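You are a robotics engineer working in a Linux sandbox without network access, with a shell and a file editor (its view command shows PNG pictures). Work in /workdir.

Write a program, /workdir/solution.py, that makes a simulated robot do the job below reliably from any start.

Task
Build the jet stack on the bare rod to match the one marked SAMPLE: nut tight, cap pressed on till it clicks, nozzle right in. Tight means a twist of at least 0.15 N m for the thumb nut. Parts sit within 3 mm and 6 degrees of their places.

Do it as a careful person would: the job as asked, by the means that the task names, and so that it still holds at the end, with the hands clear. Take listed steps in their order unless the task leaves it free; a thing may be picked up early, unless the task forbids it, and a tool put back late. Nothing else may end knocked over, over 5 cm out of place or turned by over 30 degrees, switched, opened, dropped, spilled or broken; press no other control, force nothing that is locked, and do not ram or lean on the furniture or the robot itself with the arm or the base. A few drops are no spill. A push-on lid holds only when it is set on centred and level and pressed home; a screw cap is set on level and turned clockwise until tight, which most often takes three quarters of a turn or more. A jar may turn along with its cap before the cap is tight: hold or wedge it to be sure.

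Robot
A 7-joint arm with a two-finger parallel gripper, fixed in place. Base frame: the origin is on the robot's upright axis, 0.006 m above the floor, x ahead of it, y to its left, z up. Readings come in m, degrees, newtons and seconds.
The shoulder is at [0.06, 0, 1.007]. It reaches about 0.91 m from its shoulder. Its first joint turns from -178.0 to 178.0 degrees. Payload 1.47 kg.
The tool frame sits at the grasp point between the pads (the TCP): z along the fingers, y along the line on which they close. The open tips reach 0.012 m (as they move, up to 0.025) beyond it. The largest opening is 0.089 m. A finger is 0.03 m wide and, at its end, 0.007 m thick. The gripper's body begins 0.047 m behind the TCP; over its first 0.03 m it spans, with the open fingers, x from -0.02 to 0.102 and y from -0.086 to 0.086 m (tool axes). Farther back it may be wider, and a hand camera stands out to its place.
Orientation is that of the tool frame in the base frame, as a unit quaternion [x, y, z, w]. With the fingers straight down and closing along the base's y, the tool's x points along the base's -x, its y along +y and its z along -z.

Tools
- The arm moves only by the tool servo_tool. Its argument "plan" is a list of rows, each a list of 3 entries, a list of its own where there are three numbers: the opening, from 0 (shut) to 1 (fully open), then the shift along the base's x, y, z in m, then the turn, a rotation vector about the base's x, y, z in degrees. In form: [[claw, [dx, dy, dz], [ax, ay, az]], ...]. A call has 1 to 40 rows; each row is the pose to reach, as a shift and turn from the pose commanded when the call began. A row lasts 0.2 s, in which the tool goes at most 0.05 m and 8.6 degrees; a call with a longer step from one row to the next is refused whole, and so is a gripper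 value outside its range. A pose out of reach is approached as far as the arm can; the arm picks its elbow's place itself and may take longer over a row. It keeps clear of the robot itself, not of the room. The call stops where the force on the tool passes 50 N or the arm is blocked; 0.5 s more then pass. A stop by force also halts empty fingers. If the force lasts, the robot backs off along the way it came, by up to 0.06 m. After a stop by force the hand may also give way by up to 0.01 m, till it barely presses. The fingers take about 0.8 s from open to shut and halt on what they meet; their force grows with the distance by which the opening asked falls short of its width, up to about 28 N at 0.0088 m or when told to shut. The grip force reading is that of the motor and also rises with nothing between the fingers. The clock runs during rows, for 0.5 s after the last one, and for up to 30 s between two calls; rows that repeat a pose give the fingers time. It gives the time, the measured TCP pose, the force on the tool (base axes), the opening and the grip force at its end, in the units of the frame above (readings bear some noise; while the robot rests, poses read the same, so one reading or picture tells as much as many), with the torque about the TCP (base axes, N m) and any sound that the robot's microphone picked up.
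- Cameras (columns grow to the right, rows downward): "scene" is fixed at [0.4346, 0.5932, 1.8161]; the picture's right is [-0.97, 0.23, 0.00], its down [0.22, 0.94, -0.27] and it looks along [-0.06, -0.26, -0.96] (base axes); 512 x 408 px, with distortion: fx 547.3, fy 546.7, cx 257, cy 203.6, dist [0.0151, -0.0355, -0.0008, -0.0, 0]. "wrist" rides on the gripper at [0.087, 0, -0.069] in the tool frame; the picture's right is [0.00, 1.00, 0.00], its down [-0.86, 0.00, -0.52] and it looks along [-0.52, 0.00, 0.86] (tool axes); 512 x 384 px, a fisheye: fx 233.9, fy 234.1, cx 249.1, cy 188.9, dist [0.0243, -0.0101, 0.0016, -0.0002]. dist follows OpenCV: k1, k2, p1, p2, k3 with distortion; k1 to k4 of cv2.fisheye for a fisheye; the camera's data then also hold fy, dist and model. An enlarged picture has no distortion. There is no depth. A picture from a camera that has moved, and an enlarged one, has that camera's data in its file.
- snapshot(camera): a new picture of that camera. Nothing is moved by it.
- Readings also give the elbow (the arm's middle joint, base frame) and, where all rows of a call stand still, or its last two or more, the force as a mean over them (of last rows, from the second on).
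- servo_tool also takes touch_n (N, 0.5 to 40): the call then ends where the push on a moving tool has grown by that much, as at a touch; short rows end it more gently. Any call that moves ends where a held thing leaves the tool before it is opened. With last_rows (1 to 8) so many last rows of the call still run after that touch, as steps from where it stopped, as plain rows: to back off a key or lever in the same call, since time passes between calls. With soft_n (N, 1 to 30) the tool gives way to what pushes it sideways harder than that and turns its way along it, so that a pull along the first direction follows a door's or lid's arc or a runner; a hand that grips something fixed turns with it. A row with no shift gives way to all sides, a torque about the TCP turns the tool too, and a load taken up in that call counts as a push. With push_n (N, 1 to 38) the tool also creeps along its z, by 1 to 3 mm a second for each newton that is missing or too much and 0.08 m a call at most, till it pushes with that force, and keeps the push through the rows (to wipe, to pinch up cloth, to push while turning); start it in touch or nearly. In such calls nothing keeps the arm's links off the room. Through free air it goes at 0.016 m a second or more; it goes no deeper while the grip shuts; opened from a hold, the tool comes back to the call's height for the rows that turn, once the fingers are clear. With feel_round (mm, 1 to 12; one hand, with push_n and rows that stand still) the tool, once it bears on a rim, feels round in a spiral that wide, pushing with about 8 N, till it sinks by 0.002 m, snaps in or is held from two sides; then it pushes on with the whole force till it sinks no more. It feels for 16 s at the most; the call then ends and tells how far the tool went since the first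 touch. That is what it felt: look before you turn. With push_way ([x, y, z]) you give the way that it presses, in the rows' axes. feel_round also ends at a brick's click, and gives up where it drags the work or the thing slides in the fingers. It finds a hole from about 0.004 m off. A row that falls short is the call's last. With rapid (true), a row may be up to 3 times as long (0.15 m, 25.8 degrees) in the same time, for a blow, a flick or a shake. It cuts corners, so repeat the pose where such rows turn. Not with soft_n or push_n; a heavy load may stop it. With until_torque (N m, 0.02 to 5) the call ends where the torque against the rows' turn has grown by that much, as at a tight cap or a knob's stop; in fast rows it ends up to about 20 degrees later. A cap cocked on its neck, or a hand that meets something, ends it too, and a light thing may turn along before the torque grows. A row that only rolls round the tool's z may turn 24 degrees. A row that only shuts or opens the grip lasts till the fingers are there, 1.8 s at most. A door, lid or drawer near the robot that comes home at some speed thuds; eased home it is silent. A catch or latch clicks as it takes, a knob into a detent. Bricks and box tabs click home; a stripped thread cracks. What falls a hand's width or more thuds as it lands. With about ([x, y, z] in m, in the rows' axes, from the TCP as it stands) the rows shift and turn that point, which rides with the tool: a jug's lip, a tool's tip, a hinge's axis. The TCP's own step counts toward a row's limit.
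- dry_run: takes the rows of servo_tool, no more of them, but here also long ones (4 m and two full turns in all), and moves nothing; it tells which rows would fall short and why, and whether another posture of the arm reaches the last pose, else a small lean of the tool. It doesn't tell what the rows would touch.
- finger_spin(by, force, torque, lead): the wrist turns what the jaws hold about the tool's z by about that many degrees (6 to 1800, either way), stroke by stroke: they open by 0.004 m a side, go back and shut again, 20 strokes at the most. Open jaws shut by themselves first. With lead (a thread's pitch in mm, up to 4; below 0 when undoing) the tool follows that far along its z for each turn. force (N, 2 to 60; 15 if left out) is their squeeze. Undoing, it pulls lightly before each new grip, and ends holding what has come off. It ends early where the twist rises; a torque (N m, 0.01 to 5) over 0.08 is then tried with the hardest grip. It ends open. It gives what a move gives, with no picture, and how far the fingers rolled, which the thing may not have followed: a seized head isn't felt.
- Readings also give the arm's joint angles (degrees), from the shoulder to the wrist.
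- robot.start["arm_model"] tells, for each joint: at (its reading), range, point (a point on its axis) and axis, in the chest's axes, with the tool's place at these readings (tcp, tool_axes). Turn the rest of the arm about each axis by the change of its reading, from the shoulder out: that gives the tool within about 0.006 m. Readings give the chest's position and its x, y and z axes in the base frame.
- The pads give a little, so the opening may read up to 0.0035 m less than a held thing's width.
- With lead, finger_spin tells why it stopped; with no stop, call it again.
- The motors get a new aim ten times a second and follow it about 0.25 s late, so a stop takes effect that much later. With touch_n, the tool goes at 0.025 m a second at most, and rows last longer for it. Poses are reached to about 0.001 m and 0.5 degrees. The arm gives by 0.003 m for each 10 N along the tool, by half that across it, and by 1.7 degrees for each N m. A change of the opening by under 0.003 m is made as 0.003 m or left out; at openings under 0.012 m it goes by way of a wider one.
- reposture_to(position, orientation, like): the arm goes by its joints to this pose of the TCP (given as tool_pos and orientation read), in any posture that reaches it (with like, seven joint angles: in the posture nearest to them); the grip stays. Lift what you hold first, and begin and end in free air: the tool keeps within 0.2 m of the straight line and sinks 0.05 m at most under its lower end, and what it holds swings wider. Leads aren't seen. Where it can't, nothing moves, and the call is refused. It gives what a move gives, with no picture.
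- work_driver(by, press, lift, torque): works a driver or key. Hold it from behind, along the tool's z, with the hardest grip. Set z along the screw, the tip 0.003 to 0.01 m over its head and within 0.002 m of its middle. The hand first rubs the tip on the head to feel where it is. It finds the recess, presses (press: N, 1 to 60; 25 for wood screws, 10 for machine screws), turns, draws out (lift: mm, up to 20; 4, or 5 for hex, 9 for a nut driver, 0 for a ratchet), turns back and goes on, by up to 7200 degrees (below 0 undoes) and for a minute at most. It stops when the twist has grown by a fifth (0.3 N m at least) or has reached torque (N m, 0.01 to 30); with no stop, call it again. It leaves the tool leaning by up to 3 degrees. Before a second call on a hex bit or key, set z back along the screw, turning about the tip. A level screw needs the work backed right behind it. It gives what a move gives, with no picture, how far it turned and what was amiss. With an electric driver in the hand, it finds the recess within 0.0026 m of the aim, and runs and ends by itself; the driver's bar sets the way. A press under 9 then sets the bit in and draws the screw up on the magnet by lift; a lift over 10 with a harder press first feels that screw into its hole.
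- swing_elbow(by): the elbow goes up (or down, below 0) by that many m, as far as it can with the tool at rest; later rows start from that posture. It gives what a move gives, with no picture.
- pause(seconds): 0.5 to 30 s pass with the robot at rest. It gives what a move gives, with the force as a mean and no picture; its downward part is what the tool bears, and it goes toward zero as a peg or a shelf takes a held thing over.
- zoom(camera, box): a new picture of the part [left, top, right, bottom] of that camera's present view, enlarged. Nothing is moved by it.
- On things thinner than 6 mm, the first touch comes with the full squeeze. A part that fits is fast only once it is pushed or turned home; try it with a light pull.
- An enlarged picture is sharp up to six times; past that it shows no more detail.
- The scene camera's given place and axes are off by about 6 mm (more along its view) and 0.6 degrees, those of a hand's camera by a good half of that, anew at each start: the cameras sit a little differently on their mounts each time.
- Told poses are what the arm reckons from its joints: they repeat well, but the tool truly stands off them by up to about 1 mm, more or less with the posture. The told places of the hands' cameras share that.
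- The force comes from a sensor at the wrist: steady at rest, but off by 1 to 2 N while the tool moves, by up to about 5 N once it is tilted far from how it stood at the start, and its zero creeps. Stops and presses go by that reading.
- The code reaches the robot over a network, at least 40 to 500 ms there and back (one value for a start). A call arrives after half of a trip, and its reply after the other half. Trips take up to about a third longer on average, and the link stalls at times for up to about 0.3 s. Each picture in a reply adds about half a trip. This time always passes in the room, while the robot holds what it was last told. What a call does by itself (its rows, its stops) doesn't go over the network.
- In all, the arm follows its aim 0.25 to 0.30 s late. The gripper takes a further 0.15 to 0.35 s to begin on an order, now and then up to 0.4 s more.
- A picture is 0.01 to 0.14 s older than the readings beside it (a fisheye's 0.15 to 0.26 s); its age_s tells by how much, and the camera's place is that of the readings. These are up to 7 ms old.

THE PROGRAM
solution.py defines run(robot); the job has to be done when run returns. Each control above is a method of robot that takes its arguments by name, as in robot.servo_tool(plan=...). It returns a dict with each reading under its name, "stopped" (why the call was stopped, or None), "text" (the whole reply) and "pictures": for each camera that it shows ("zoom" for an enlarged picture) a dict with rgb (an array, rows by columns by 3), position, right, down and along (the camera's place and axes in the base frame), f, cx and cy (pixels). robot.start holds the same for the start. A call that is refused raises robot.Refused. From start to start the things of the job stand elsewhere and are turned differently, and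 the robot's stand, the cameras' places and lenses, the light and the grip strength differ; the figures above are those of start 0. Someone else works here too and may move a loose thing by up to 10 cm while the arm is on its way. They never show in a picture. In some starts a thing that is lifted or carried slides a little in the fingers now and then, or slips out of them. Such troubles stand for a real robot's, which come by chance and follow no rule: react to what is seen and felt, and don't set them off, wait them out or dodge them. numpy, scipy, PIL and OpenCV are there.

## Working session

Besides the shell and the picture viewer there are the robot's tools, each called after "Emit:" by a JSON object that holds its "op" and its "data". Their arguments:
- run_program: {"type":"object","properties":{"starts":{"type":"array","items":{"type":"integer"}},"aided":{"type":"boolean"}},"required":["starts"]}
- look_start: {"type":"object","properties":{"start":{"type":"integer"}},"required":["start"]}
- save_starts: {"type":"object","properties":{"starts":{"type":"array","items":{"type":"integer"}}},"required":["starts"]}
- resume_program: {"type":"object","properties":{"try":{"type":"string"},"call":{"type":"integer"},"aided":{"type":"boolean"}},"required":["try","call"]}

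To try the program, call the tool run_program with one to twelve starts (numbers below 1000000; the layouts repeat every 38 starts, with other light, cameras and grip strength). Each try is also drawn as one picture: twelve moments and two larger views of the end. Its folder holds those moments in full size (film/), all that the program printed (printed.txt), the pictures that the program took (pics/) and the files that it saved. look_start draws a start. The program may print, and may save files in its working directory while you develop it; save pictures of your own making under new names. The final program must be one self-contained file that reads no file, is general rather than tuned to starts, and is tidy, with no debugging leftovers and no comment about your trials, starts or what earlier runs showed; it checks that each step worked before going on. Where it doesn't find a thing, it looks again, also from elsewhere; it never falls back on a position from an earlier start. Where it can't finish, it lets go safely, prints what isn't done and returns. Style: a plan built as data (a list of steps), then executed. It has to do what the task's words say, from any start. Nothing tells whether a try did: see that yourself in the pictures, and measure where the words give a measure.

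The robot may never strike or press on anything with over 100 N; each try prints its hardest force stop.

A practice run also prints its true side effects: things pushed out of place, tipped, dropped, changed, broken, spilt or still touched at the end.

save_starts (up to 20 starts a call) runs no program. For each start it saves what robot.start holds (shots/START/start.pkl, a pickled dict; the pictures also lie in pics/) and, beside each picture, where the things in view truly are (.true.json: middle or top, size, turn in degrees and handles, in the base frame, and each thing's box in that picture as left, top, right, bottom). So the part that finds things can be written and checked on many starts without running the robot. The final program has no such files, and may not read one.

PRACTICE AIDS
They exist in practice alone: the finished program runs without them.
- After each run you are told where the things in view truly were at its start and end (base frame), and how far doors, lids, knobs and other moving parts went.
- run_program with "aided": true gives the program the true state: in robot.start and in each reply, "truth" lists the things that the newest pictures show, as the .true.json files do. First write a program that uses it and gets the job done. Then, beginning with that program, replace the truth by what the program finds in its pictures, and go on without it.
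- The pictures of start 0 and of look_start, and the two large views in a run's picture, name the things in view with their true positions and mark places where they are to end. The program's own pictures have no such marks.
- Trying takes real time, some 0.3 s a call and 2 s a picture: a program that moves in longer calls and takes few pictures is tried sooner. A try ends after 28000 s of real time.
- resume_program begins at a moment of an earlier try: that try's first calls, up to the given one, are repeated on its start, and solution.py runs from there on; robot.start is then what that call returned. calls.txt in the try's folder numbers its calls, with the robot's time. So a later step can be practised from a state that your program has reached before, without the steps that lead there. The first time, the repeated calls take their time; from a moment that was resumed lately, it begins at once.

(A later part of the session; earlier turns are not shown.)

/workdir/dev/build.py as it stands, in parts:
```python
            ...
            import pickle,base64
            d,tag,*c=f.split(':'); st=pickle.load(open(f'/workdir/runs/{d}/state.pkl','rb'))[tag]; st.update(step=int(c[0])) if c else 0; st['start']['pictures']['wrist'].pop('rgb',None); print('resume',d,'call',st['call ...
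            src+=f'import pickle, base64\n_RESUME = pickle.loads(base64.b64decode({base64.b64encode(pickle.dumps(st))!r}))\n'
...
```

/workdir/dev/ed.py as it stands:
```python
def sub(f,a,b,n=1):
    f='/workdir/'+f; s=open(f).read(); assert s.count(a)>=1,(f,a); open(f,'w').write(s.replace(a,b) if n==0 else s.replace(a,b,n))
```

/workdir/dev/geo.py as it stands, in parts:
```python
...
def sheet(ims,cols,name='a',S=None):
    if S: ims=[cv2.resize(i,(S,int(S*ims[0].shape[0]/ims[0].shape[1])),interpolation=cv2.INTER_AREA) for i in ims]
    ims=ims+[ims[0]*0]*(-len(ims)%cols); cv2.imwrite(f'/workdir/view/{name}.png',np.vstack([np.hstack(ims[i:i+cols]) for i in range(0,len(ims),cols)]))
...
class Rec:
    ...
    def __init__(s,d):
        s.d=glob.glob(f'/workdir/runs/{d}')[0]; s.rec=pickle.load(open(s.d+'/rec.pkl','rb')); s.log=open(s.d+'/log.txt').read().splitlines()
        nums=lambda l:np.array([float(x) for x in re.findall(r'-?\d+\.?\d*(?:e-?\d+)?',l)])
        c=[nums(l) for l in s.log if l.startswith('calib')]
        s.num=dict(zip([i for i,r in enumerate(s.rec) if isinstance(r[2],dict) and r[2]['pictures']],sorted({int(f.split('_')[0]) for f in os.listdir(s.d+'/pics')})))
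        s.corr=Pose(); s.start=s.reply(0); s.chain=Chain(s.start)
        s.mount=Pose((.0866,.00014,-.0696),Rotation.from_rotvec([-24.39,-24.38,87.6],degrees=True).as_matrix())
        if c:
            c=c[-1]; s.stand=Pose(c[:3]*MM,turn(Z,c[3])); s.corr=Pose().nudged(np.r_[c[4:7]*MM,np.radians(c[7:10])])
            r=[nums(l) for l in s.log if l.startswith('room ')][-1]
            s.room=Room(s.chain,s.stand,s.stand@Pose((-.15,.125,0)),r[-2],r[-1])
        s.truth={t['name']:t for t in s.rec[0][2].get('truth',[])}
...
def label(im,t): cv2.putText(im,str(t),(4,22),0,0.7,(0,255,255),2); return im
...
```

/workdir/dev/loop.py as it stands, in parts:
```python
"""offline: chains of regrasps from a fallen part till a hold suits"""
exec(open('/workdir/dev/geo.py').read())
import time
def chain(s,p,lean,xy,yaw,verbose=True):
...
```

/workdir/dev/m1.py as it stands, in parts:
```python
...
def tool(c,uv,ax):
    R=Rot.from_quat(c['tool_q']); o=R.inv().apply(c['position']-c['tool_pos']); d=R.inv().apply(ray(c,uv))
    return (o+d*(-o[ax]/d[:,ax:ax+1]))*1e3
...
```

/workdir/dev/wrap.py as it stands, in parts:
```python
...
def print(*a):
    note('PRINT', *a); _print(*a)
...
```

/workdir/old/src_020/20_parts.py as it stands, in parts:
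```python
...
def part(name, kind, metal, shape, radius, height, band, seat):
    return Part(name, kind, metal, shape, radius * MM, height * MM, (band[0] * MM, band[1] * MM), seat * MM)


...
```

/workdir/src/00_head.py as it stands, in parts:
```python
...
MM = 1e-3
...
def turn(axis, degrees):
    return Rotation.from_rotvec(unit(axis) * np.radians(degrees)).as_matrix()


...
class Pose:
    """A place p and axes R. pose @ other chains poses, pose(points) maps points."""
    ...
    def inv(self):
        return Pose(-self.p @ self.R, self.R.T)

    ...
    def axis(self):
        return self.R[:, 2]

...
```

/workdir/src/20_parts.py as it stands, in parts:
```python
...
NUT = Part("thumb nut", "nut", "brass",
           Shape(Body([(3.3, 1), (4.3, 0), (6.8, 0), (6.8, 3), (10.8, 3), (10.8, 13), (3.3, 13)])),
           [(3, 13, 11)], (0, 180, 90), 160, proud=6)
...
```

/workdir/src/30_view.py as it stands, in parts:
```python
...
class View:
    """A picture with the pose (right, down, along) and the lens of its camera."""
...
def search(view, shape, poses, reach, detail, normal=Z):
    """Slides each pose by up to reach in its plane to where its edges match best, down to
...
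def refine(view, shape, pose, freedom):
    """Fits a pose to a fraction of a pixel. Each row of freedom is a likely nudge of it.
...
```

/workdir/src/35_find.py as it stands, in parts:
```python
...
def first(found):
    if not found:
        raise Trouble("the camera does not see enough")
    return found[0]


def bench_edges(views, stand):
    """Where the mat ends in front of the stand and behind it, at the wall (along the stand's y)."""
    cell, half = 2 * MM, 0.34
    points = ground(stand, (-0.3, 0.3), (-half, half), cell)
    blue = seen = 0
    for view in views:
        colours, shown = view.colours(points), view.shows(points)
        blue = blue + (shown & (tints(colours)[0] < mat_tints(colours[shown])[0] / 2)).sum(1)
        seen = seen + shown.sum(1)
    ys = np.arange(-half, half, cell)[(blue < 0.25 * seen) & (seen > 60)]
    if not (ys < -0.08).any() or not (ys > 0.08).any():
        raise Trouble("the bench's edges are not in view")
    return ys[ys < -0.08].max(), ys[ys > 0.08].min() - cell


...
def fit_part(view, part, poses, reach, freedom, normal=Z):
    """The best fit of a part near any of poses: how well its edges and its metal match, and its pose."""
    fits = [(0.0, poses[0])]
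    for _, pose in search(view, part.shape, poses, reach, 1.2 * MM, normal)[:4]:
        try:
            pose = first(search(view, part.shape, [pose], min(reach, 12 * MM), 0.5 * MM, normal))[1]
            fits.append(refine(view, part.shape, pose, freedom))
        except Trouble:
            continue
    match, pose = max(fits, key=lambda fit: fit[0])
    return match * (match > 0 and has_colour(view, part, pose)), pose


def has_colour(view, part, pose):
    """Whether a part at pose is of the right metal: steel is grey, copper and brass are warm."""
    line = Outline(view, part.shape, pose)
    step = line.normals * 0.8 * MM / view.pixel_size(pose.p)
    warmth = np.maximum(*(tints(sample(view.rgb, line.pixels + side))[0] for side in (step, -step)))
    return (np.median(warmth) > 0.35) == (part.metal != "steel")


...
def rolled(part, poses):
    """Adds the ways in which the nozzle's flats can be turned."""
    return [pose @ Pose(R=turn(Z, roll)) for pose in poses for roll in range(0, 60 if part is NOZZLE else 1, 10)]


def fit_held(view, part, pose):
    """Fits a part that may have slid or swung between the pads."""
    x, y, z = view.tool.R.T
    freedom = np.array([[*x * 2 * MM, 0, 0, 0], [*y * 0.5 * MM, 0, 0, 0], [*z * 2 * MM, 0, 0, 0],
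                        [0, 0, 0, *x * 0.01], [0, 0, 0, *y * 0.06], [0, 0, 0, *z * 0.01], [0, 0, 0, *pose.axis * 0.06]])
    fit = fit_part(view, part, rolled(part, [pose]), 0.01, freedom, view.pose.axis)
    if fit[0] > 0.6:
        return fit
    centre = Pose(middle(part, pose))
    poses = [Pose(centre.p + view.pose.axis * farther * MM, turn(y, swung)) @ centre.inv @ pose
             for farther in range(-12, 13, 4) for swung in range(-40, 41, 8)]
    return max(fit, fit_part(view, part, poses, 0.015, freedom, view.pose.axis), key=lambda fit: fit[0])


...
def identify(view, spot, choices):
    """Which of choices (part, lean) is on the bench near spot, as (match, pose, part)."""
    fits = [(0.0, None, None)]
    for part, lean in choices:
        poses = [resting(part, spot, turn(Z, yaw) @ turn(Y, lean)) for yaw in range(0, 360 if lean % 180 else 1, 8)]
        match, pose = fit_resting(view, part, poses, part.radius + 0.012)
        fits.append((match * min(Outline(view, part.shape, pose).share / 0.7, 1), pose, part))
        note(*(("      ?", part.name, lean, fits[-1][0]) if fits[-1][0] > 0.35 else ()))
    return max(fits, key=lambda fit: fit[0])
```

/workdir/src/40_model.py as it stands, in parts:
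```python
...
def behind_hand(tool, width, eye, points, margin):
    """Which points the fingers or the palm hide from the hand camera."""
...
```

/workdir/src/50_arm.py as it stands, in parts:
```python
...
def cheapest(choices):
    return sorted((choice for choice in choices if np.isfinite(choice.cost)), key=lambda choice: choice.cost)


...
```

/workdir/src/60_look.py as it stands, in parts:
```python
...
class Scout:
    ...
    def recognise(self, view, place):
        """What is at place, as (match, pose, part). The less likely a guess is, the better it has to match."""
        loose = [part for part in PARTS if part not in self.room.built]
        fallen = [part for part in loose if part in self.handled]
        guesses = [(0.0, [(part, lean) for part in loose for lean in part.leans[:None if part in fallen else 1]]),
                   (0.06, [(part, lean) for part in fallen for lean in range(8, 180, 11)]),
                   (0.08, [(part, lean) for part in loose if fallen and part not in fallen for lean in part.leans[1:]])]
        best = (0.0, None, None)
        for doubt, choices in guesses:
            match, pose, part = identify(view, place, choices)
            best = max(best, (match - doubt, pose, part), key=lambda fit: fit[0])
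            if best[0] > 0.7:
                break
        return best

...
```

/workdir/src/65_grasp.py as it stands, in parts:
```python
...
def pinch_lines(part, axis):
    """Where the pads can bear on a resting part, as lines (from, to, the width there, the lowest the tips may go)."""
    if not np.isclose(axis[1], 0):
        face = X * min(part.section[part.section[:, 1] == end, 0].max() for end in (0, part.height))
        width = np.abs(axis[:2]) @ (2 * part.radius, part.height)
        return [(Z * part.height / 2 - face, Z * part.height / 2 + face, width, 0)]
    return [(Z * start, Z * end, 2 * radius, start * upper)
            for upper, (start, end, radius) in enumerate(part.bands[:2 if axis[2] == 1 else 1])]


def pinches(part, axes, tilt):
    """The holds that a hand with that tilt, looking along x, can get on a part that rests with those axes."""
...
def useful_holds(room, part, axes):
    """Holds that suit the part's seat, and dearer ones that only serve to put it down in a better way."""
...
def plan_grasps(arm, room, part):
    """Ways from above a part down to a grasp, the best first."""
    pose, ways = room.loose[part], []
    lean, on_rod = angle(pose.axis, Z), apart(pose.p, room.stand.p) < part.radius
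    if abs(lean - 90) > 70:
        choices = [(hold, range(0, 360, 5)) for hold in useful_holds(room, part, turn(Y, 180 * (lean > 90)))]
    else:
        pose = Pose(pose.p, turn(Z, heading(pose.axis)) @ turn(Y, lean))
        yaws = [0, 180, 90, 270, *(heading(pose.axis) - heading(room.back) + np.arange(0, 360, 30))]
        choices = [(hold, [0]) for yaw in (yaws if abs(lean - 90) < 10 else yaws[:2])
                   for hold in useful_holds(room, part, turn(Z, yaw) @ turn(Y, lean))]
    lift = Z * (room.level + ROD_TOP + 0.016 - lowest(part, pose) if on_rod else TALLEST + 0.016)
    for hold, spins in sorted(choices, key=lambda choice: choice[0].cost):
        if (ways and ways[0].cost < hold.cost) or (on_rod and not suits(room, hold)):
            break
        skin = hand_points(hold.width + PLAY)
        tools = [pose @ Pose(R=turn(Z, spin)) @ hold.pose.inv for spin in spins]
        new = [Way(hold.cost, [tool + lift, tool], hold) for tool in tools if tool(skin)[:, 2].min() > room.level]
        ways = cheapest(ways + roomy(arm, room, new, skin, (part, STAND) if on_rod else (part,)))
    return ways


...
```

Emit:
{"op": "resume_program", "data": {"try": "042_start83", "call": 346, "aided": true}}

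```text
start 83: the program ran to its end; ended at 964 s after 90 calls; force stops 0; side effects: none; picture: runs/044_start83/film.png
truly, at the start (base frame, m): splash ring middle [0.022, 0.531, 0.741], turned -135.0 degrees; widest chimney middle [-0.055, 0.579, 0.752], turned -138.0 degrees; widest skirt middle [0.485, 0.417, 0.746], turned -136.0 degrees; wide chimney middle [0.201, 0.252, 0.75], turned 59.0 degrees; wide skirt middle [0.077, 0.377, 0.746], turned -82.0 degrees; narrow chimney middle [0.156, 0.445, 0.749], turned 81.0 degrees; narrow skirt middle [0.383, 0.413, 0.746], turned 87.0 degrees; narrowest chimney middle [0.211, 0.512, 0.748], turned 15.0 degrees; narrowest skirt middle [0.119, 0.525, 0.743], turned 88.0 degrees; ejector nozzle middle [0.391, 0.298, 0.744], turned 7.0 degrees; thumb nut middle [0.527, 0.212, 0.743], turned -95.0 degrees; cold cap middle [0.557, 0.263, 0.743], turned 49.0 degrees
truly, at the end (base frame, m): splash ring middle [0.264, 0.416, 0.771], turned 17.0 degrees; widest chimney middle [0.265, 0.416, 0.782], turned 164.0 degrees; widest skirt middle [0.265, 0.416, 0.799], turned -99.0 degrees; wide chimney middle [0.265, 0.416, 0.817], turned 21.0 degrees; wide skirt middle [0.265, 0.416, 0.832], turned -39.0 degrees; narrow chimney middle [0.265, 0.416, 0.849], turned 73.0 degrees; narrow skirt middle [0.266, 0.416, 0.863], turned 95.0 degrees; narrowest chimney middle [0.265, 0.416, 0.879], turned -7.0 degrees; narrowest skirt middle [0.265, 0.415, 0.889], turned 55.0 degrees; ejector nozzle middle [0.391, 0.298, 0.744], turned 7.0 degrees; thumb nut middle [0.482, 0.476, 0.749], turned 42.0 degrees; cold cap middle [0.557, 0.263, 0.743], turned 49.0 degrees
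Could not put the thumb nut in its place: it slipped out of the fingers
Could not put the thumb nut in its place: the hand cannot get at the thumb nut
Could not put the thumb nut in its place: the hand cannot get at the thumb nut
Could not put the thumb nut in its place: the hand cannot get at the thumb nut
Could not put the thumb nut in its place: the hand cannot get at the thumb nut
Could not put the thumb nut in its place: the hand cannot get at the thumb nut
Could not put the thumb nut in its place: the hand cannot get at the thumb nut
Could not put the thumb nut in its place: the hand cannot get at the thumb nut
Could not put the thumb nut in its place: the hand cannot get at the thumb nut
Could not put the thumb nut in its place: the hand cannot get at the thumb nut
Could not put the thumb nut in its place: the hand cannot get at the thumb nut
Could not put the thumb nut in its place: the hand cannot get at the thumb nut
Not done: put the thumb nut in its place; tighten the thumb nut; put the cold cap in its place; press the cold cap on till it clicks; put the ejector nozzle in its place; push the ejector nozzle right in; take the hand clear
```

```bash
cd /workdir && W=150 dev/lg 044_start83 | grep -v "^ *[#?]" | head -50
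```

```text
calib [265.09 415.62 736. ] -32.2256 [-1.59 1.27 2.31] [-0.23 -0.16 0.12] 0
room -0.218 0.176
STEP put the thumb nut in its place
MARK 58 58
scan [170.03 -35.44 -0. ] ejector nozzle 0.8144 90.0
scan [327.36 24.04 0. ] cold cap 0.8673 0.0
scan [133.91 152.27 0. ] thumb nut 0.8063 90.0
begin get at the thumb nut 27.678 0.009 20.0
pick thumb nut 0.5682 [ 0.38 -0.19 -0.12] lean 90.0
PRINT Could not put the thumb nut in its place: it slipped out of the fingers
STEP put the thumb nut in its place
MARK 79 79
scan [152.54 155.24 0. ] thumb nut 0.6874 60.6037
scan [169.71 -33.63 -0. ] ejector nozzle 0.8346 90.0
scan [326.15 23.6 0. ] cold cap 0.867 0.0
PRINT Could not put the thumb nut in its place: the hand cannot get at the thumb nut
STEP put the thumb nut in its place
MARK 86 86
scan [152.52 155.25 0. ] thumb nut 0.6896 120.0155
scan [169.69 -33.65 -0. ] ejector nozzle 0.8337 90.0
scan [326.15 23.59 0. ] cold cap 0.8804 0.0
PRINT Could not put the thumb nut in its place: the hand cannot get at the thumb nut
STEP put the thumb nut in its place
MARK 92 92
scan [152.54 155.25 0. ] thumb nut 0.6889 60.6627
scan [169.72 -33.64 -0. ] ejector nozzle 0.8292 90.0
scan [326.17 23.6 0. ] cold cap 0.8735 0.0
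PRINT Could not put the thumb nut in its place: the hand cannot get at the thumb nut
STEP put the thumb nut in its place
MARK 98 98
scan [152.52 155.23 0. ] thumb nut 0.6938 60.3779
scan [169.69 -33.66 -0. ] ejector nozzle 0.8344 90.0
scan [326.14 23.58 0. ] cold cap 0.8821 0.0
PRINT Could not put the thumb nut in its place: the hand cannot get at the thumb nut
STEP put the thumb nut in its place
MARK 104 104
scan [152.59 155.26 0. ] thumb nut 0.6908 60.6067
scan [169.76 -33.63 -0. ] ejector nozzle 0.8231 90.0
scan [326.21 23.61 0. ] cold cap 0.8749 0.0
PRINT Could not put the thumb nut in its place: the hand cannot get at the thumb nut
STEP put the thumb nut in its place
MARK 110 110
scan [152.5 155.25 0. ] thumb nut 0.7003 60.4185
scan [169.67 -33.63 -0. ] ejector nozzle 0.8305 90.0
scan [326.12 23.61 0. ] cold cap 0.881 0.0
PRINT Could not put the thumb nut in its place: the hand cannot get at the thumb nut
STEP put the thumb nut in its place
MARK 116 116
scan [152.52 155.22 0. ] thumb nut 0.6877 60.5122
scan [169.69 -33.66 -0. ] ejector nozzle 0.832 90.0
```

```bash
cd /workdir && W=170 dev/lg 044_start83 | grep -v "^ *?" | sed -n '5,32p'; python - <<'EOF'
import glob,cv2,numpy as np,os
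F=sorted(glob.glob('/workdir/runs/044_start83/pics/*.png'))[:12]
ims=[cv2.putText(cv2.resize(cv2.imread(f),(320,320),interpolation=cv2.INTER_AREA)[::-1,::-1].copy(),os.path.basename(f)[:9],(4,20),0,.6,(0,255,255),2) for f in F]
cv2.imwrite('/workdir/view/a.png',np.vstack([np.hstack(ims[i:i+4]) for i in range(0,len(ims),4)]))
EOF
ls old; grep -ln "nudge\b\|def nudge_\|def drag\|def plan_nudges\|def plan_drags" -r old | head
```

```text
 #2 {rows: 2, d: [-9.8, -32.5, 3.5]} t 627.6 p [ 456.1 281.6 1037.2] F [ 0. -0.1 -0.1] w 21.3 0.1 
scan [170.03 -35.44 -0. ] ejector nozzle 0.8144 90.0
scan [327.36 24.04 0. ] cold cap 0.8673 0.0
 #7 {rows: 7, d: [-193.5, 84.3, 0.2]} t 636.9 p [ 262. 365.6 1038.1] F [ 0.4 -0.2 0.1] w 21.3 0.1 
scan [133.91 152.27 0. ] thumb nut 0.8063 90.0
 #11 {rows: 8, d: [171.4, 102.1, -196.7]} t 647.6 p [434.2 467.8 840.9] F [ 0.1 -0.4 -0.1] w 33.2 0.1 
 #12 {touch_n: 8, rows: 2, d: [20.3, -1.5, -27.3]} t 649.7 p [454.4 466.2 814. ] F [ 0.3 -0.5 0. ] w 33.2 0.1 
begin get at the thumb nut 27.678 0.009 20.0
pick thumb nut 0.5682 [ 0.38 -0.19 -0.12] lean 90.0
 #15 {rows: 1, d: [-0.1, 0.0, 0.0]} t 652.0 p [454.6 466.3 814.3] F [ 0.3 -0.5 0.2] w 33.2 0.1 
 #16 {touch_n: 3.0, rows: 13, d: [0.0, 0.0, -48.1]} t 655.2 p [454.3 466.2 765.6] F [ 0.1 -0.3 -0.2] w 33.2 0.1 
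 #17 {rows: 1, d: [0.0, 0.0, 0.0]} t 656.8 p [454.3 466.2 765.7] F [ 0.2 -0.1 0. ] w 23.2 27.7 
 #18 {rows: 5, d: [0.0, 0.0, 48.1]} t 658.4 p [454.3 466.3 813.8] F [ 0.2 -0.3 -0.1] w 4.3 0.2 STOP stopped in row 5: the held thing left the tool
 #20 {rows: 1, d: [0.0, 0.0, 0.0]} t 660.9 p [454.3 466.4 813.8] F [ 0.2 -0.3 -0.1] w 33.2 0.0 
 #21 {rows: 1, d: [0.1, -0.2, 0.2]} t 661.7 p [454.1 466.3 813.7] F [ 0.1 -0.4 0. ] w 33.2 0.0 
PRINT Could not put the thumb nut in its place: it slipped out of the fingers
STEP put the thumb nut in its place
MARK 79 79
 #23 {touch_n: 8, rows: 1, d: [-3.0, -5.8, 26.1]} t 664.5 p [451.7 459.7 840.5] F [ 0.2 -0.5 0.1] w 33.2 0.2 
 #24 {rows: 7, d: [-28.9, -94.4, 165.2]} t 666.5 p [ 422.8 365.5 1004.9] F [-0.2 -0.2 0.3] w 33.2 0.0 
scan [152.54 155.24 0. ] thumb nut 0.6874 60.6037
scan [169.71 -33.63 -0. ] ejector nozzle 0.8346 90.0
scan [326.15 23.6 0. ] cold cap 0.867 0.0
PRINT Could not put the thumb nut in its place: the hand cannot get at the thumb nut
STEP put the thumb nut in its place
MARK 86 86
 #30 {rows: 2, d: [-0.5, 0.0, 0.8]} t 694.7 p [ 422. 366. 1005.5] F [ 0. -0.5 0.3] w 33.2 0.1 
scan [152.52 155.25 0. ] thumb nut 0.6896 120.0155
final_a.py
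final_b.py
src_020
src_022
src_027
src_031
src_033
src_042
old/src_022/30_view.py
old/src_022/70_job.py
old/src_022/65_grasp.py
old/final_b.py
old/src_027/30_view.py
old/src_020/30_view.py
old/src_033/30_view.py
old/src_031/30_view.py
old/src_042/30_view.py
old/final_a.py
```

View /workdir/view/a.png

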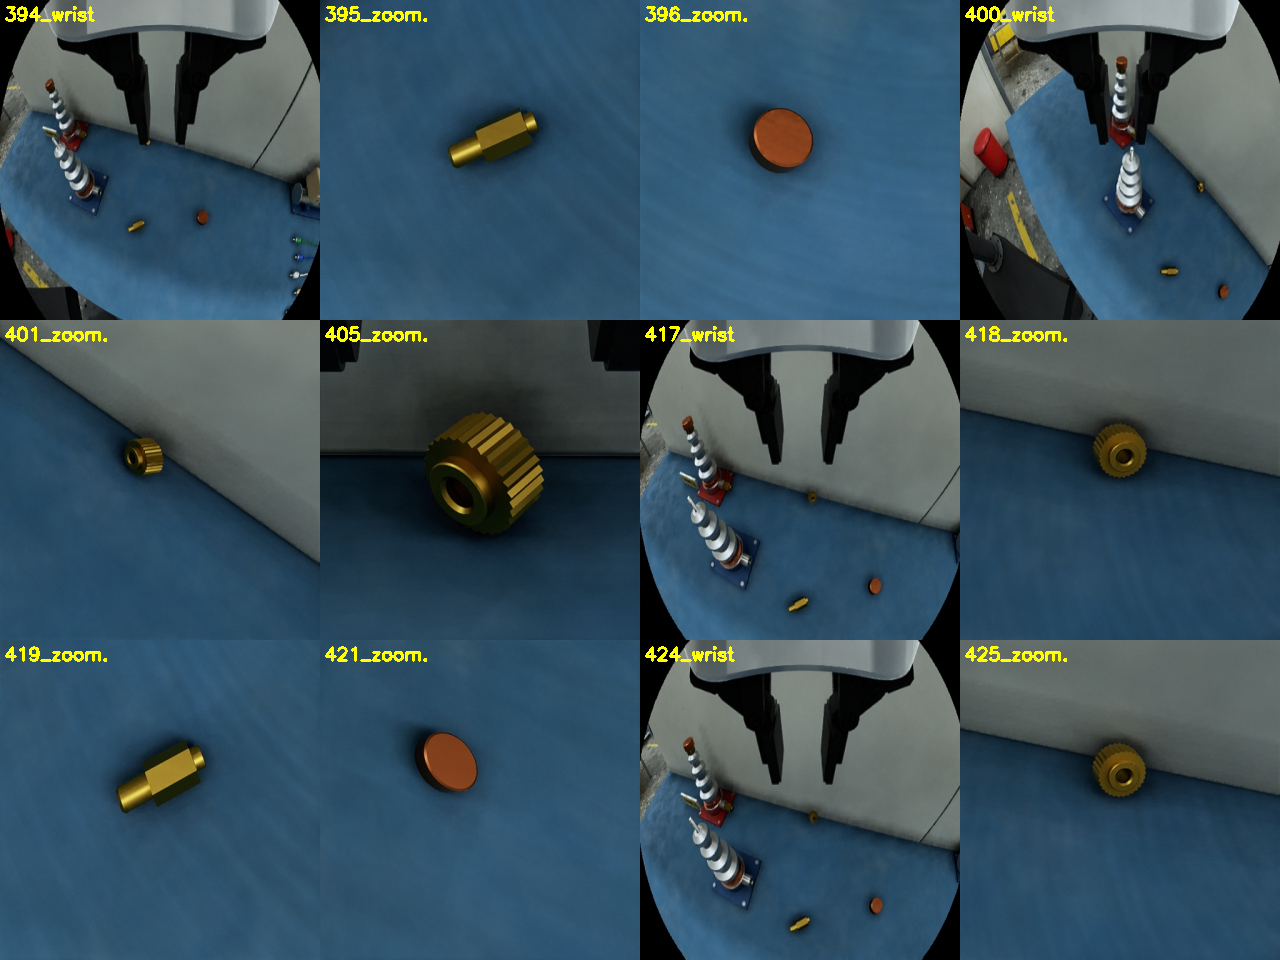

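```bash
cd /workdir && cat > /tmp/e.py <<'EOF'
exec(open('/workdir/dev/ed.py').read())
sub('src/65_grasp.py','''        width = np.abs(axis[:2]) @ (2 * part.radius, part.height)
''','''        width = 2 * part.radius * np.hypot(axis[0], axis[2]) + part.height * abs(axis[1])
''')
sub('src/65_grasp.py','''        choices = [(hold, [0]) for yaw in (yaws if abs(lean - 90) < 10 else yaws[:2])
                   for hold in useful_holds(room, part, turn(Z, yaw) @ turn(Y, lean))]
''','''        choices = [(hold, [0]) for yaw in yaws for hold in useful_holds(room, part, turn(Z, yaw) @ turn(Y, lean))]
''')
EOF
python /tmp/e.py; sed -n '1,3p;345,372p' runs/044_start83/calls.txt | tr '\n' ';'; python dev/build.py 044_start83:79
```

```text
1 0.1 s snapshot;2 0.5 s zoom;3 2.1 s zoom;345 622.4 s servo_tool;346 624.7 s servo_tool;347 625.8 s pause;348 627.6 s servo_tool;349 628.7 s pause;350 628.8 s snapshot;351 629.3 s zoom;352 632.2 s zoom;353 636.9 s servo_tool;354 637.9 s pause;355 638.0 s snapshot;356 638.6 s zoom;357 647.6 s servo_tool;358 649.7 s servo_tool;359 650.8 s pause;360 650.9 s zoom;361 652.0 s servo_tool;362 655.2 s servo_tool;363 656.8 s servo_tool;364 658.4 s servo_tool;365 659.5 s pause;366 660.9 s servo_tool;367 661.7 s servo_tool;368 662.7 s pause;369 664.5 s servo_tool;370 666.5 s servo_tool;371 667.6 s pause;372 667.7 s snapshot;resume 044_start83 call 79
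1920 lines
```

Emit:
{"op": "resume_program", "data": {"try": "044_start83", "call": 368, "aided": true}}

```text
start 83: the program ran to its end; ended at 1120 s after 165 calls; force stops 0; side effects: none; picture: runs/045_start83/film.png
truly, at the start (base frame, m): splash ring middle [0.022, 0.531, 0.741], turned -135.0 degrees; widest chimney middle [-0.055, 0.579, 0.752], turned -138.0 degrees; widest skirt middle [0.485, 0.417, 0.746], turned -136.0 degrees; wide chimney middle [0.201, 0.252, 0.75], turned 59.0 degrees; wide skirt middle [0.077, 0.377, 0.746], turned -82.0 degrees; narrow chimney middle [0.156, 0.445, 0.749], turned 81.0 degrees; narrow skirt middle [0.383, 0.413, 0.746], turned 87.0 degrees; narrowest chimney middle [0.211, 0.512, 0.748], turned 15.0 degrees; narrowest skirt middle [0.119, 0.525, 0.743], turned 88.0 degrees; ejector nozzle middle [0.391, 0.298, 0.744], turned 7.0 degrees; thumb nut middle [0.527, 0.212, 0.743], turned -95.0 degrees; cold cap middle [0.557, 0.263, 0.743], turned 49.0 degrees
truly, at the end (base frame, m): splash ring middle [0.264, 0.416, 0.771], turned 17.0 degrees; widest chimney middle [0.265, 0.416, 0.782], turned 164.0 degrees; widest skirt middle [0.265, 0.416, 0.799], turned -99.0 degrees; wide chimney middle [0.265, 0.416, 0.817], turned 21.0 degrees; wide skirt middle [0.265, 0.416, 0.832], turned -39.0 degrees; narrow chimney middle [0.265, 0.416, 0.849], turned 73.0 degrees; narrow skirt middle [0.266, 0.416, 0.863], turned 95.0 degrees; narrowest chimney middle [0.265, 0.416, 0.879], turned -8.0 degrees; narrowest skirt middle [0.265, 0.415, 0.889], turned 55.0 degrees; ejector nozzle middle [0.313, 0.385, 0.753], turned 139.0 degrees; cold cap middle [0.265, 0.416, 0.919],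 turned 81.0 degrees
Could not put the thumb nut in its place: the thumb nut does not sit well in the fingers
The stack is built: nut tight, cap clicked on, nozzle right in.
```

```bash
cd /workdir && W=150 dev/lg 045_start83 | grep -v "^ *[#?]" | head -40
```

```text
calib [265.09 415.62 736. ] -32.2256 [-1.59 1.27 2.31] [-0.23 -0.16 0.12] 0
room -0.218 0.176
STEP put the thumb nut in its place
MARK 80 80
scan [135.37 153.33 0. ] thumb nut 0.6841 90.0
scan [169.72 -33.65 -0. ] ejector nozzle 0.8295 90.0
scan [326.17 23.59 0. ] cold cap 0.8787 0.0
begin get at the thumb nut 27.5664 0.0101 20.0
pick thumb nut 0.5681 [-0.05 -0.46 0.05] lean 90.0
begin put the thumb nut down 3.1412 0.04 20.0
scan [261.77 -28.08 0. ] thumb nut 0.7573 90.0
begin get at the thumb nut 5.0894 0.0279 52.0
pick thumb nut 0.6892 [-0.07 -0.34 -0.15] lean 90.0
held thumb nut 0.7306 shift [ 1.22 0.35 -0.11] turn [ 0.1 -0.05 -0.08] w 21.9
begin get to the stand 0.1546 0.04 37.9527
stand 0.5742 [ 0.25 0.26 -0.17]
held thumb nut 0.0 shift [-11.5 0.3 -6.61] turn [-0.04 0.1 0.03] w 21.6
PRINT Could not put the thumb nut in its place: the thumb nut does not sit well in the fingers
begin put the thumb nut down 2.8145 0.04 25.9525
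STEP put the thumb nut in its place
MARK 127 127
scan [-191.3 -61.78 0. ] thumb nut 0.8342 0.0
scan [166.5 -36.7 0. ] ejector nozzle 0.8303 90.0
scan [326.93 22.21 0. ] cold cap 0.8691 0.0
begin get at the thumb nut 0.6578 0.04 0.0
pick thumb nut 0.524 [ 0.33 -0.15 -0.17] lean 0.0
held thumb nut 0.5682 shift [-0.19 0.18 0. ] turn [-0.03 -0.2 -0.01] w 21.9
begin get to the stand 0.0481 0.04 0.2007
stand 0.5164 [-0.05 0.09 -0.28]
held thumb nut 0.5751 shift [ 0.05 0.01 -0.07] turn [ 0.01 0.03 -0. ] w 21.9
offer thumb nut [0. 0. 0.] [0.3 0.24 5.3 ]
seated thumb nut 0.5287 [0.46 0.01 5.34] 0.9704
STEP tighten the thumb nut
MARK 162 162
on stand thumb nut 0.7082 [0.11 0.13 5.73] 0.4862
begin get at the thumb nut 0.0298 0.04 0.0
stand 0.5073 [ 0.16 -0.09 -0.04]
seated thumb nut 0.5175 [ 0.15 0.43 -0.64] 0.5961
STEP put the cold cap in its place
MARK 176 176
```

```bash
cd /workdir && cat > /tmp/t2.py <<'EOF'
exec(open('/workdir/dev/loop.py').read().split("if __name__")[0])
F=sorted(glob.glob('/workdir/runs/045_start83/pics/*.png'))[4:12]
sheet([label(cv2.resize(cv2.imread(f),(320,320),interpolation=cv2.INTER_AREA)[::-1,::-1].copy(),os.path.basename(f)[:8]) for f in F],4)
for lean,yaw in ((120,120),(60,300),(120,100),(120,140)):
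    print(*chain(7,NUT,lean,(.152,.166),yaw),sep=' > ',flush=True)
EOF
OMP_NUM_THREADS=1 python /tmp/t2.py
```

```text
([152. 166.] lean 120 hd 120) t23F > ([230.  64.] lean 90 hd 163) t20 > ([230.  64.] lean 0 hd 0) t0
([152. 166.] lean 60 hd -60) t23F > ([230.  64.] lean 90 hd -17) t-52
([152. 166.] lean 120 hd 100) t23F > ([230.  64.] lean 90 hd 143) t8 > ([230.  64.] lean 0 hd 0) t0
([152. 166.] lean 120 hd 140) t23F > ([230.  64.] lean 90 hd -177) t20 > ([230.  64.] lean 0 hd 0) t0
```

View /workdir/view/a.png

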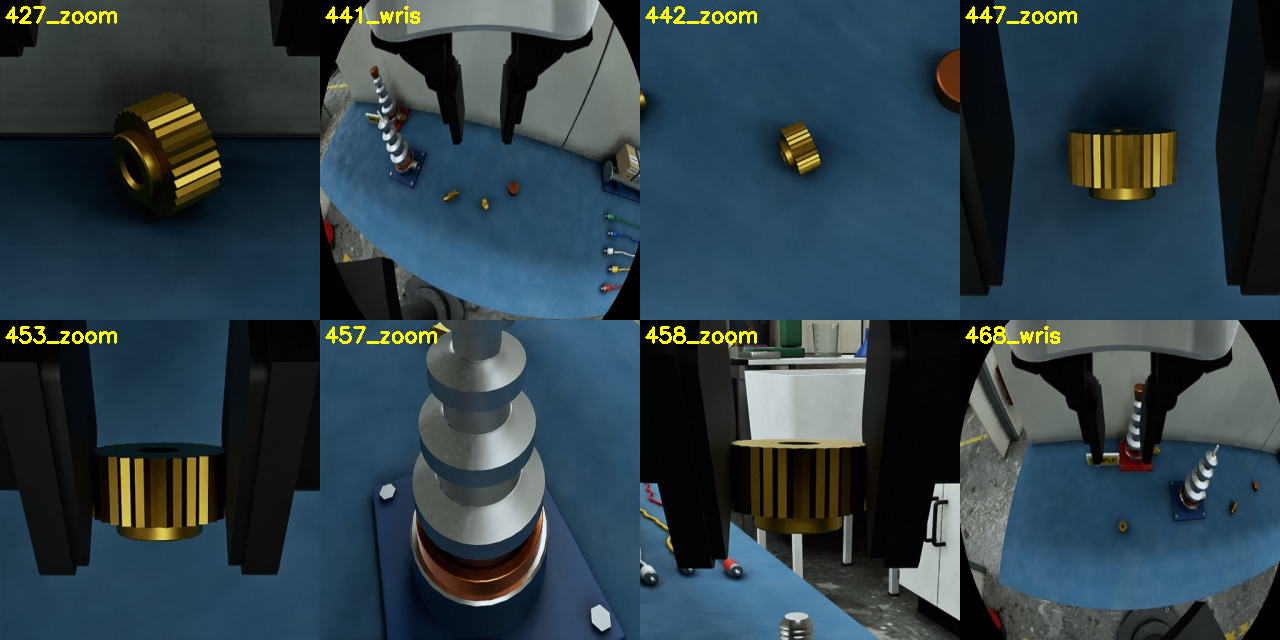

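```bash
cd /workdir && cat src/30_view.py | sed -n '60,198p'; cat > /tmp/t3.py <<'EOF'
exec(open('/workdir/dev/geo.py').read())
d='/workdir/runs/045_start83'; rec=pickle.load(open(d+'/rec.pkl','rb')); st=pickle.load(open(d+'/state.pkl','rb'))['80']
idx=[i for i,r in enumerate(rec) if i and isinstance(r[2],dict) and r[2]['pictures']]; F=sorted(glob.glob(d+'/pics/*.png')); print(len(idx),len(F))
def view(name):
    i=idx[[os.path.basename(f)[:3] for f in F].index(name)]; v=View(dict(rec[i][2]['pictures']['zoom'],rgb=np.array(Image.open(f'{d}/pics/{name}_zoom.png').convert('RGB'))),Pose(*st['corr']))
    v.tool=v.told@Pose(*st['mount']).inv; v.screens.append(lambda P:behind_hand(v.tool,.0217,v.pose.p,P,0)); return v
h=[h for h in pinches(NUT,turn(Y,90),-52)]; h=cheapest(h)[0]
v=view('453'); m,p=fit_held(v,NUT,v.tool@h.pose); hp=v.tool.inv@p; print(m,hp.p*1e3)
v=view('458'); p0=v.tool@hp
x,y,z=v.tool.R.T
fr=np.array([[*x*2*MM,0,0,0],[*y*.5*MM,0,0,0],[*z*2*MM,0,0,0],[0,0,0,*x*.01],[0,0,0,*y*.06],[0,0,0,*z*.01]])
m,p=refine(v,NUT.shape,p0,fr); print('direct',m,((v.tool.inv@p).p-hp.p)*1e3,has_colour(v,NUT,p))
for s,p in search(v,NUT.shape,[p0],.01,1.2*MM,v.pose.axis)[:4]:
    print(s,((v.tool.inv@p).p-hp.p)*1e3); p=first(search(v,NUT.shape,[p],.01,.5*MM,v.pose.axis))[1]; m,p=refine(v,NUT.shape,p,fr); print('  ',m,((v.tool.inv@p).p-hp.p)*1e3,has_colour(v,NUT,p))
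EOF
OMP_NUM_THREADS=1 python /tmp/t3.py
```

```text
        for _ in range(6):
            here = self.project(near)
            slope = (self.project(near + plane * 1e-4) - here) / 1e-4
            step = np.linalg.lstsq(slope.T, pixel - here, rcond=None)[0] @ plane
            near = near + step / max(1, np.linalg.norm(step) / 0.1)
        return near

    def ridges(self, shrink):
        """Edge strength in the shrunk picture, for each of eight directions across the edge."""
        if shrink not in self.ridge_maps:
            image = cv2.resize(self.rgb, None, fx=1 / shrink, fy=1 / shrink, interpolation=cv2.INTER_AREA)
            image = cv2.GaussianBlur(image, (0, 0), 0.7)
            grid = np.dstack(np.meshgrid(*map(np.arange, image.shape[1::-1])))
            dx, dy = (cv2.Scharr(image, -1, *order) / 32 for order in ((1, 0), (0, 1)))
            whole = (dx * dx + dy * dy).sum(2) + 1e-6
            maps = []
            for a in np.arange(8) * np.pi / 8:
                way = np.float32([np.cos(a), np.sin(a)])
                slope = np.linalg.norm(dx * way[0] + dy * way[1], axis=2)
                crest = slope >= np.maximum(sample(slope, grid + way), sample(slope, grid - way))
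                ridge = crest * clearness(slope, image) * (slope * slope / whole) ** 2
                maps.append(np.maximum(ridge, 0.7 * cv2.dilate(ridge, np.ones((3, 3)))))
            self.ridge_maps[shrink] = np.array(maps)
        return self.ridge_maps[shrink]


def clearness(slope, colour):
    """From 0 for grain to 1 for a plain edge."""
    contrast = slope / (colour.mean(-1) + 40)
    return contrast ** 2 / (contrast ** 2 + 0.05 ** 2)


def sample(image, pixels):
    grid = np.clip(pixels, -9, 9999).reshape(len(pixels), -1, 2).astype(np.float32)
    values = cv2.remap(image, grid, None, cv2.INTER_LINEAR, borderMode=cv2.BORDER_REPLICATE)
    return values.reshape(pixels.shape[:-1] + image.shape[2:])


class Outline:
    """The visible edges of a shape, laid over a picture."""

    def __init__(self, view, shape, pose, spacing=5):
        size = view.pixel_size(pose.p)
        points, ways = shape.edges(pose.inv(view.pose.p), max(spacing * size, 0.6 * MM))
        seen = view.shows(pose(points))
        self.view, self.points, self.share = view, points[seen], seen.mean()
        self.pixels = view.project(pose(self.points))
        along = view.project(pose(self.points + ways[seen] * 1e-4)) - self.pixels
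        self.length = np.minimum(np.linalg.norm(along, axis=1) * size / 1e-4, 1)
        self.along = unit(along)
        self.normals = self.along[:, ::-1] * (1, -1)

    def across(self, pose, camera=None):
        """How far each edge point moves across its edge, in pixels, with the shape at pose."""
        return ((self.view.project(pose(self.points), camera) - self.pixels) * self.normals).sum(1)


class Trace(Outline):
    """An outline with the edges that the picture has within reach (pixels) of each of its points."""
    STEP = 0.5

    def __init__(self, view, shape, pose, reach):
        super().__init__(view, shape, pose)
        if len(self.points) < 12:
            raise Trouble("the camera does not see enough")
        self.offsets = np.arange(-reach - 4, reach + 4.1, self.STEP)
        line = self.pixels[:, None] + self.normals[:, None] * self.offsets[:, None]
        image = cv2.GaussianBlur(view.rgb, (0, 0), 0.8)
        colour = np.mean([sample(image, line + self.along[:, None] * s) for s in (-2, -1, 0, 1, 2)], 0)
        slope = np.linalg.norm(np.gradient(colour, self.STEP, axis=1), axis=2)
        left, right = np.roll(slope, 1, 1), np.roll(slope, -1, 1)
        self.strength = ((slope > left) & (slope >= right)) * clearness(slope, colour)
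        self.strength[:, [0, -1]] = 0
        bend = np.minimum(left - 2 * slope + right, -1e-6)
        self.peaks = self.offsets + self.STEP * np.clip(0.5 * (left - right) / bend, -1, 1)

    def nearest(self, across, blur):
        """The picture's best edge near each point, and how well it supports that point."""
        support = self.strength * np.exp(-0.5 * ((self.peaks - across[:, None]) / blur) ** 2)
        best = np.arange(len(across)), support.argmax(1)
        return self.peaks[best], support[best] * self.length


def search(view, shape, poses, reach, detail, normal=Z):
    """Slides each pose by up to reach in its plane to where its edges match best, down to
    the size detail. Gives (match, pose) pairs, the best first."""
    size = view.pixel_size(poses[0].p)
    shrink = max(1, round(detail / size))
    span = int(reach / size / shrink) + 1
    ridges = np.pad(view.ridges(shrink), ((0, 0), (span, span + 1), (span, span + 1)))
    found = []
    for pose in poses:
        line = Outline(view, shape, pose, 3 * shrink)
        if line.share < 0.3:
            continue
        cells = ((line.pixels + 0.5) / shrink).astype(int)
        ways = np.round(np.arctan2(line.normals[:, 1], line.normals[:, 0]) * 8 / np.pi).astype(int) % 8
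        match = sum(float(length) * ridges[way, v:v + 2 * span + 1, u:u + 2 * span + 1]
                    for (u, v), way, length in zip(cells, ways, line.length)) / line.length.sum()
        slide = (np.array(np.unravel_index(match.argmax(), match.shape)[::-1]) - span) * shrink
        middle = pose(line.points.mean(0))
        found.append((match.max(), pose + (view.lift(view.project(middle) + slide, middle, normal) - middle)))
    return sorted(found, key=lambda pair: -pair[0])


def refine(view, shape, pose, freedom):
    """Fits a pose to a fraction of a pixel. Each row of freedom is a likely nudge of it.
    Gives the share of the edges that match, and the pose."""
    start, amount = pose, np.zeros(len(freedom))
    for blur in (5, 3, 2, 1.2, 0.8):
        trace = Trace(view, shape, pose, 4 * blur)
        for _ in range(3):
            across = trace.across(pose)
            slopes = np.array([trace.across(pose.nudged(row * 0.01)) - across for row in freedom]) * 100
            target, support = trace.nearest(across, blur)
            weighted = slopes * support / (3 * blur) ** 2
            amount += np.linalg.solve(weighted @ slopes.T + np.eye(len(amount)),
                                      weighted @ (target - across) - amount)
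            pose = start.nudged(amount @ freedom)
    return trace.nearest(trace.across(pose), 1)[1].sum() / trace.length.sum(), pose


def calibrate(sightings, shape):
    """From (view, pose found in it) pairs of one upright shape: its true pose, the error
    of the hand camera's mount, and how many pixels the two leave unexplained."""
    lines = [Outline(view, shape, pose, 15) for view, pose in sightings]
    guess = upright(sightings[0][1])

    def unpack(x):
        return guess.nudged(np.r_[x[:3], 0, 0, x[3]]), Pose().nudged(x[4:])

    def misses(x):
        pose, correction = unpack(x)
        return np.concatenate([line.across(pose, line.view.told @ correction) for line in lines])

    x = least_squares(lambda x: np.r_[misses(x) / 5, x[4:7] / (4 * MM), x[7:] / 0.006],
                      np.zeros(10), x_scale=1e-3).x
    return *unpack(x), misses(x).std()

39 39
0.7326230289127692 [ 2.6   0.37 30.04]
direct 0.747187968364514 [ 0.43 -0.21 -0.18] True
0.6311479248732778 [-0.01  2.32  0.  ]
   0.7441014769653641 [ 0.44 -0.23 -0.2 ] True
```

```bash
cd /workdir && cat > /tmp/e.py <<'EOF'
exec(open('/workdir/dev/ed.py').read())
sub('src/35_find.py','''def bench_edges(''','''def best_of(fits):
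    return max(fits, key=lambda fit: fit[0])


def bench_edges(''')
sub('src/35_find.py','match, pose = max(fits, key=lambda fit: fit[0])','match, pose = best_of(fits)')
sub('src/35_find.py','''    fit = fit_part(view, part, rolled(part, [pose]), 0.01, freedom, view.pose.axis)
''','''    fit = best_of(fit_part(view, part, rolled(part, [pose]), reach * MM, freedom, view.pose.axis) for reach in (2, 10))
''')
sub('src/35_find.py','''    return max(fit, fit_part(view, part, poses, 0.015, freedom, view.pose.axis), key=lambda fit: fit[0])''','''    return best_of([fit, fit_part(view, part, poses, 0.015, freedom, view.pose.axis)])''')
sub('src/35_find.py','''else ()))
    return max(fits, key=lambda fit: fit[0])''','''else ()))
    return best_of(fits)''')
sub('src/60_look.py','best = max(best, (match - doubt, pose, part), key=lambda fit: fit[0])','best = best_of([best, (match - doubt, pose, part)])')
EOF
python /tmp/e.py; grep -n "key=lambda fit" src/*; python dev/build.py; cat dev/margins.py | head -40
```

```text
src/35_find.py:75:    return max(fits, key=lambda fit: fit[0])
1922 lines
import glob,re,sys,collections,numpy as np
D=collections.defaultdict(list)
for d in sorted(glob.glob('/workdir/runs/'+sys.argv[1])):
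    try: L=open(d+'/log.txt').read().splitlines()
    except Exception: continue
    n=d[14:]; offers=collections.Counter()
    for l in L:
        m=re.match(r'(pick|held|seated) ([a-z ]+) ([\d.]+)',l)
        if m: D[m[1]].append((float(m[3]),m[2],n))
        m=re.match(r'(stand|fit_stand) ([\d.]+)',l)
        if m: D[m[1]].append((float(m[2]),n))
        if l.startswith('calib'): D['-calib'].append((-float(l.split()[-1]),n))
        m=re.match(r'offer ([a-z ]+) ',l)
        if m: offers[m[1]]+=1
        m=re.match(r'begin ([a-z ]+) (-?[\d.]+) ([\d.]+)',l)
        if m: D['gap'].append((float(m[3]),m[1],n))
        if l.startswith('cpu'): D['-cpu'].append((-round(float(l.split()[-1])),n))
        m=re.search(r'finger_spin.*STOP (.*)',l)
        if m: D['spin'].append((m[1][:90],))
    ex={k:v for k,v in offers.items() if v>1}
    if ex: print(n,'offers',ex)
for k,v in D.items():
    print(k,len(v),sorted(v)[:6] if k!='spin' else collections.Counter(v))
```

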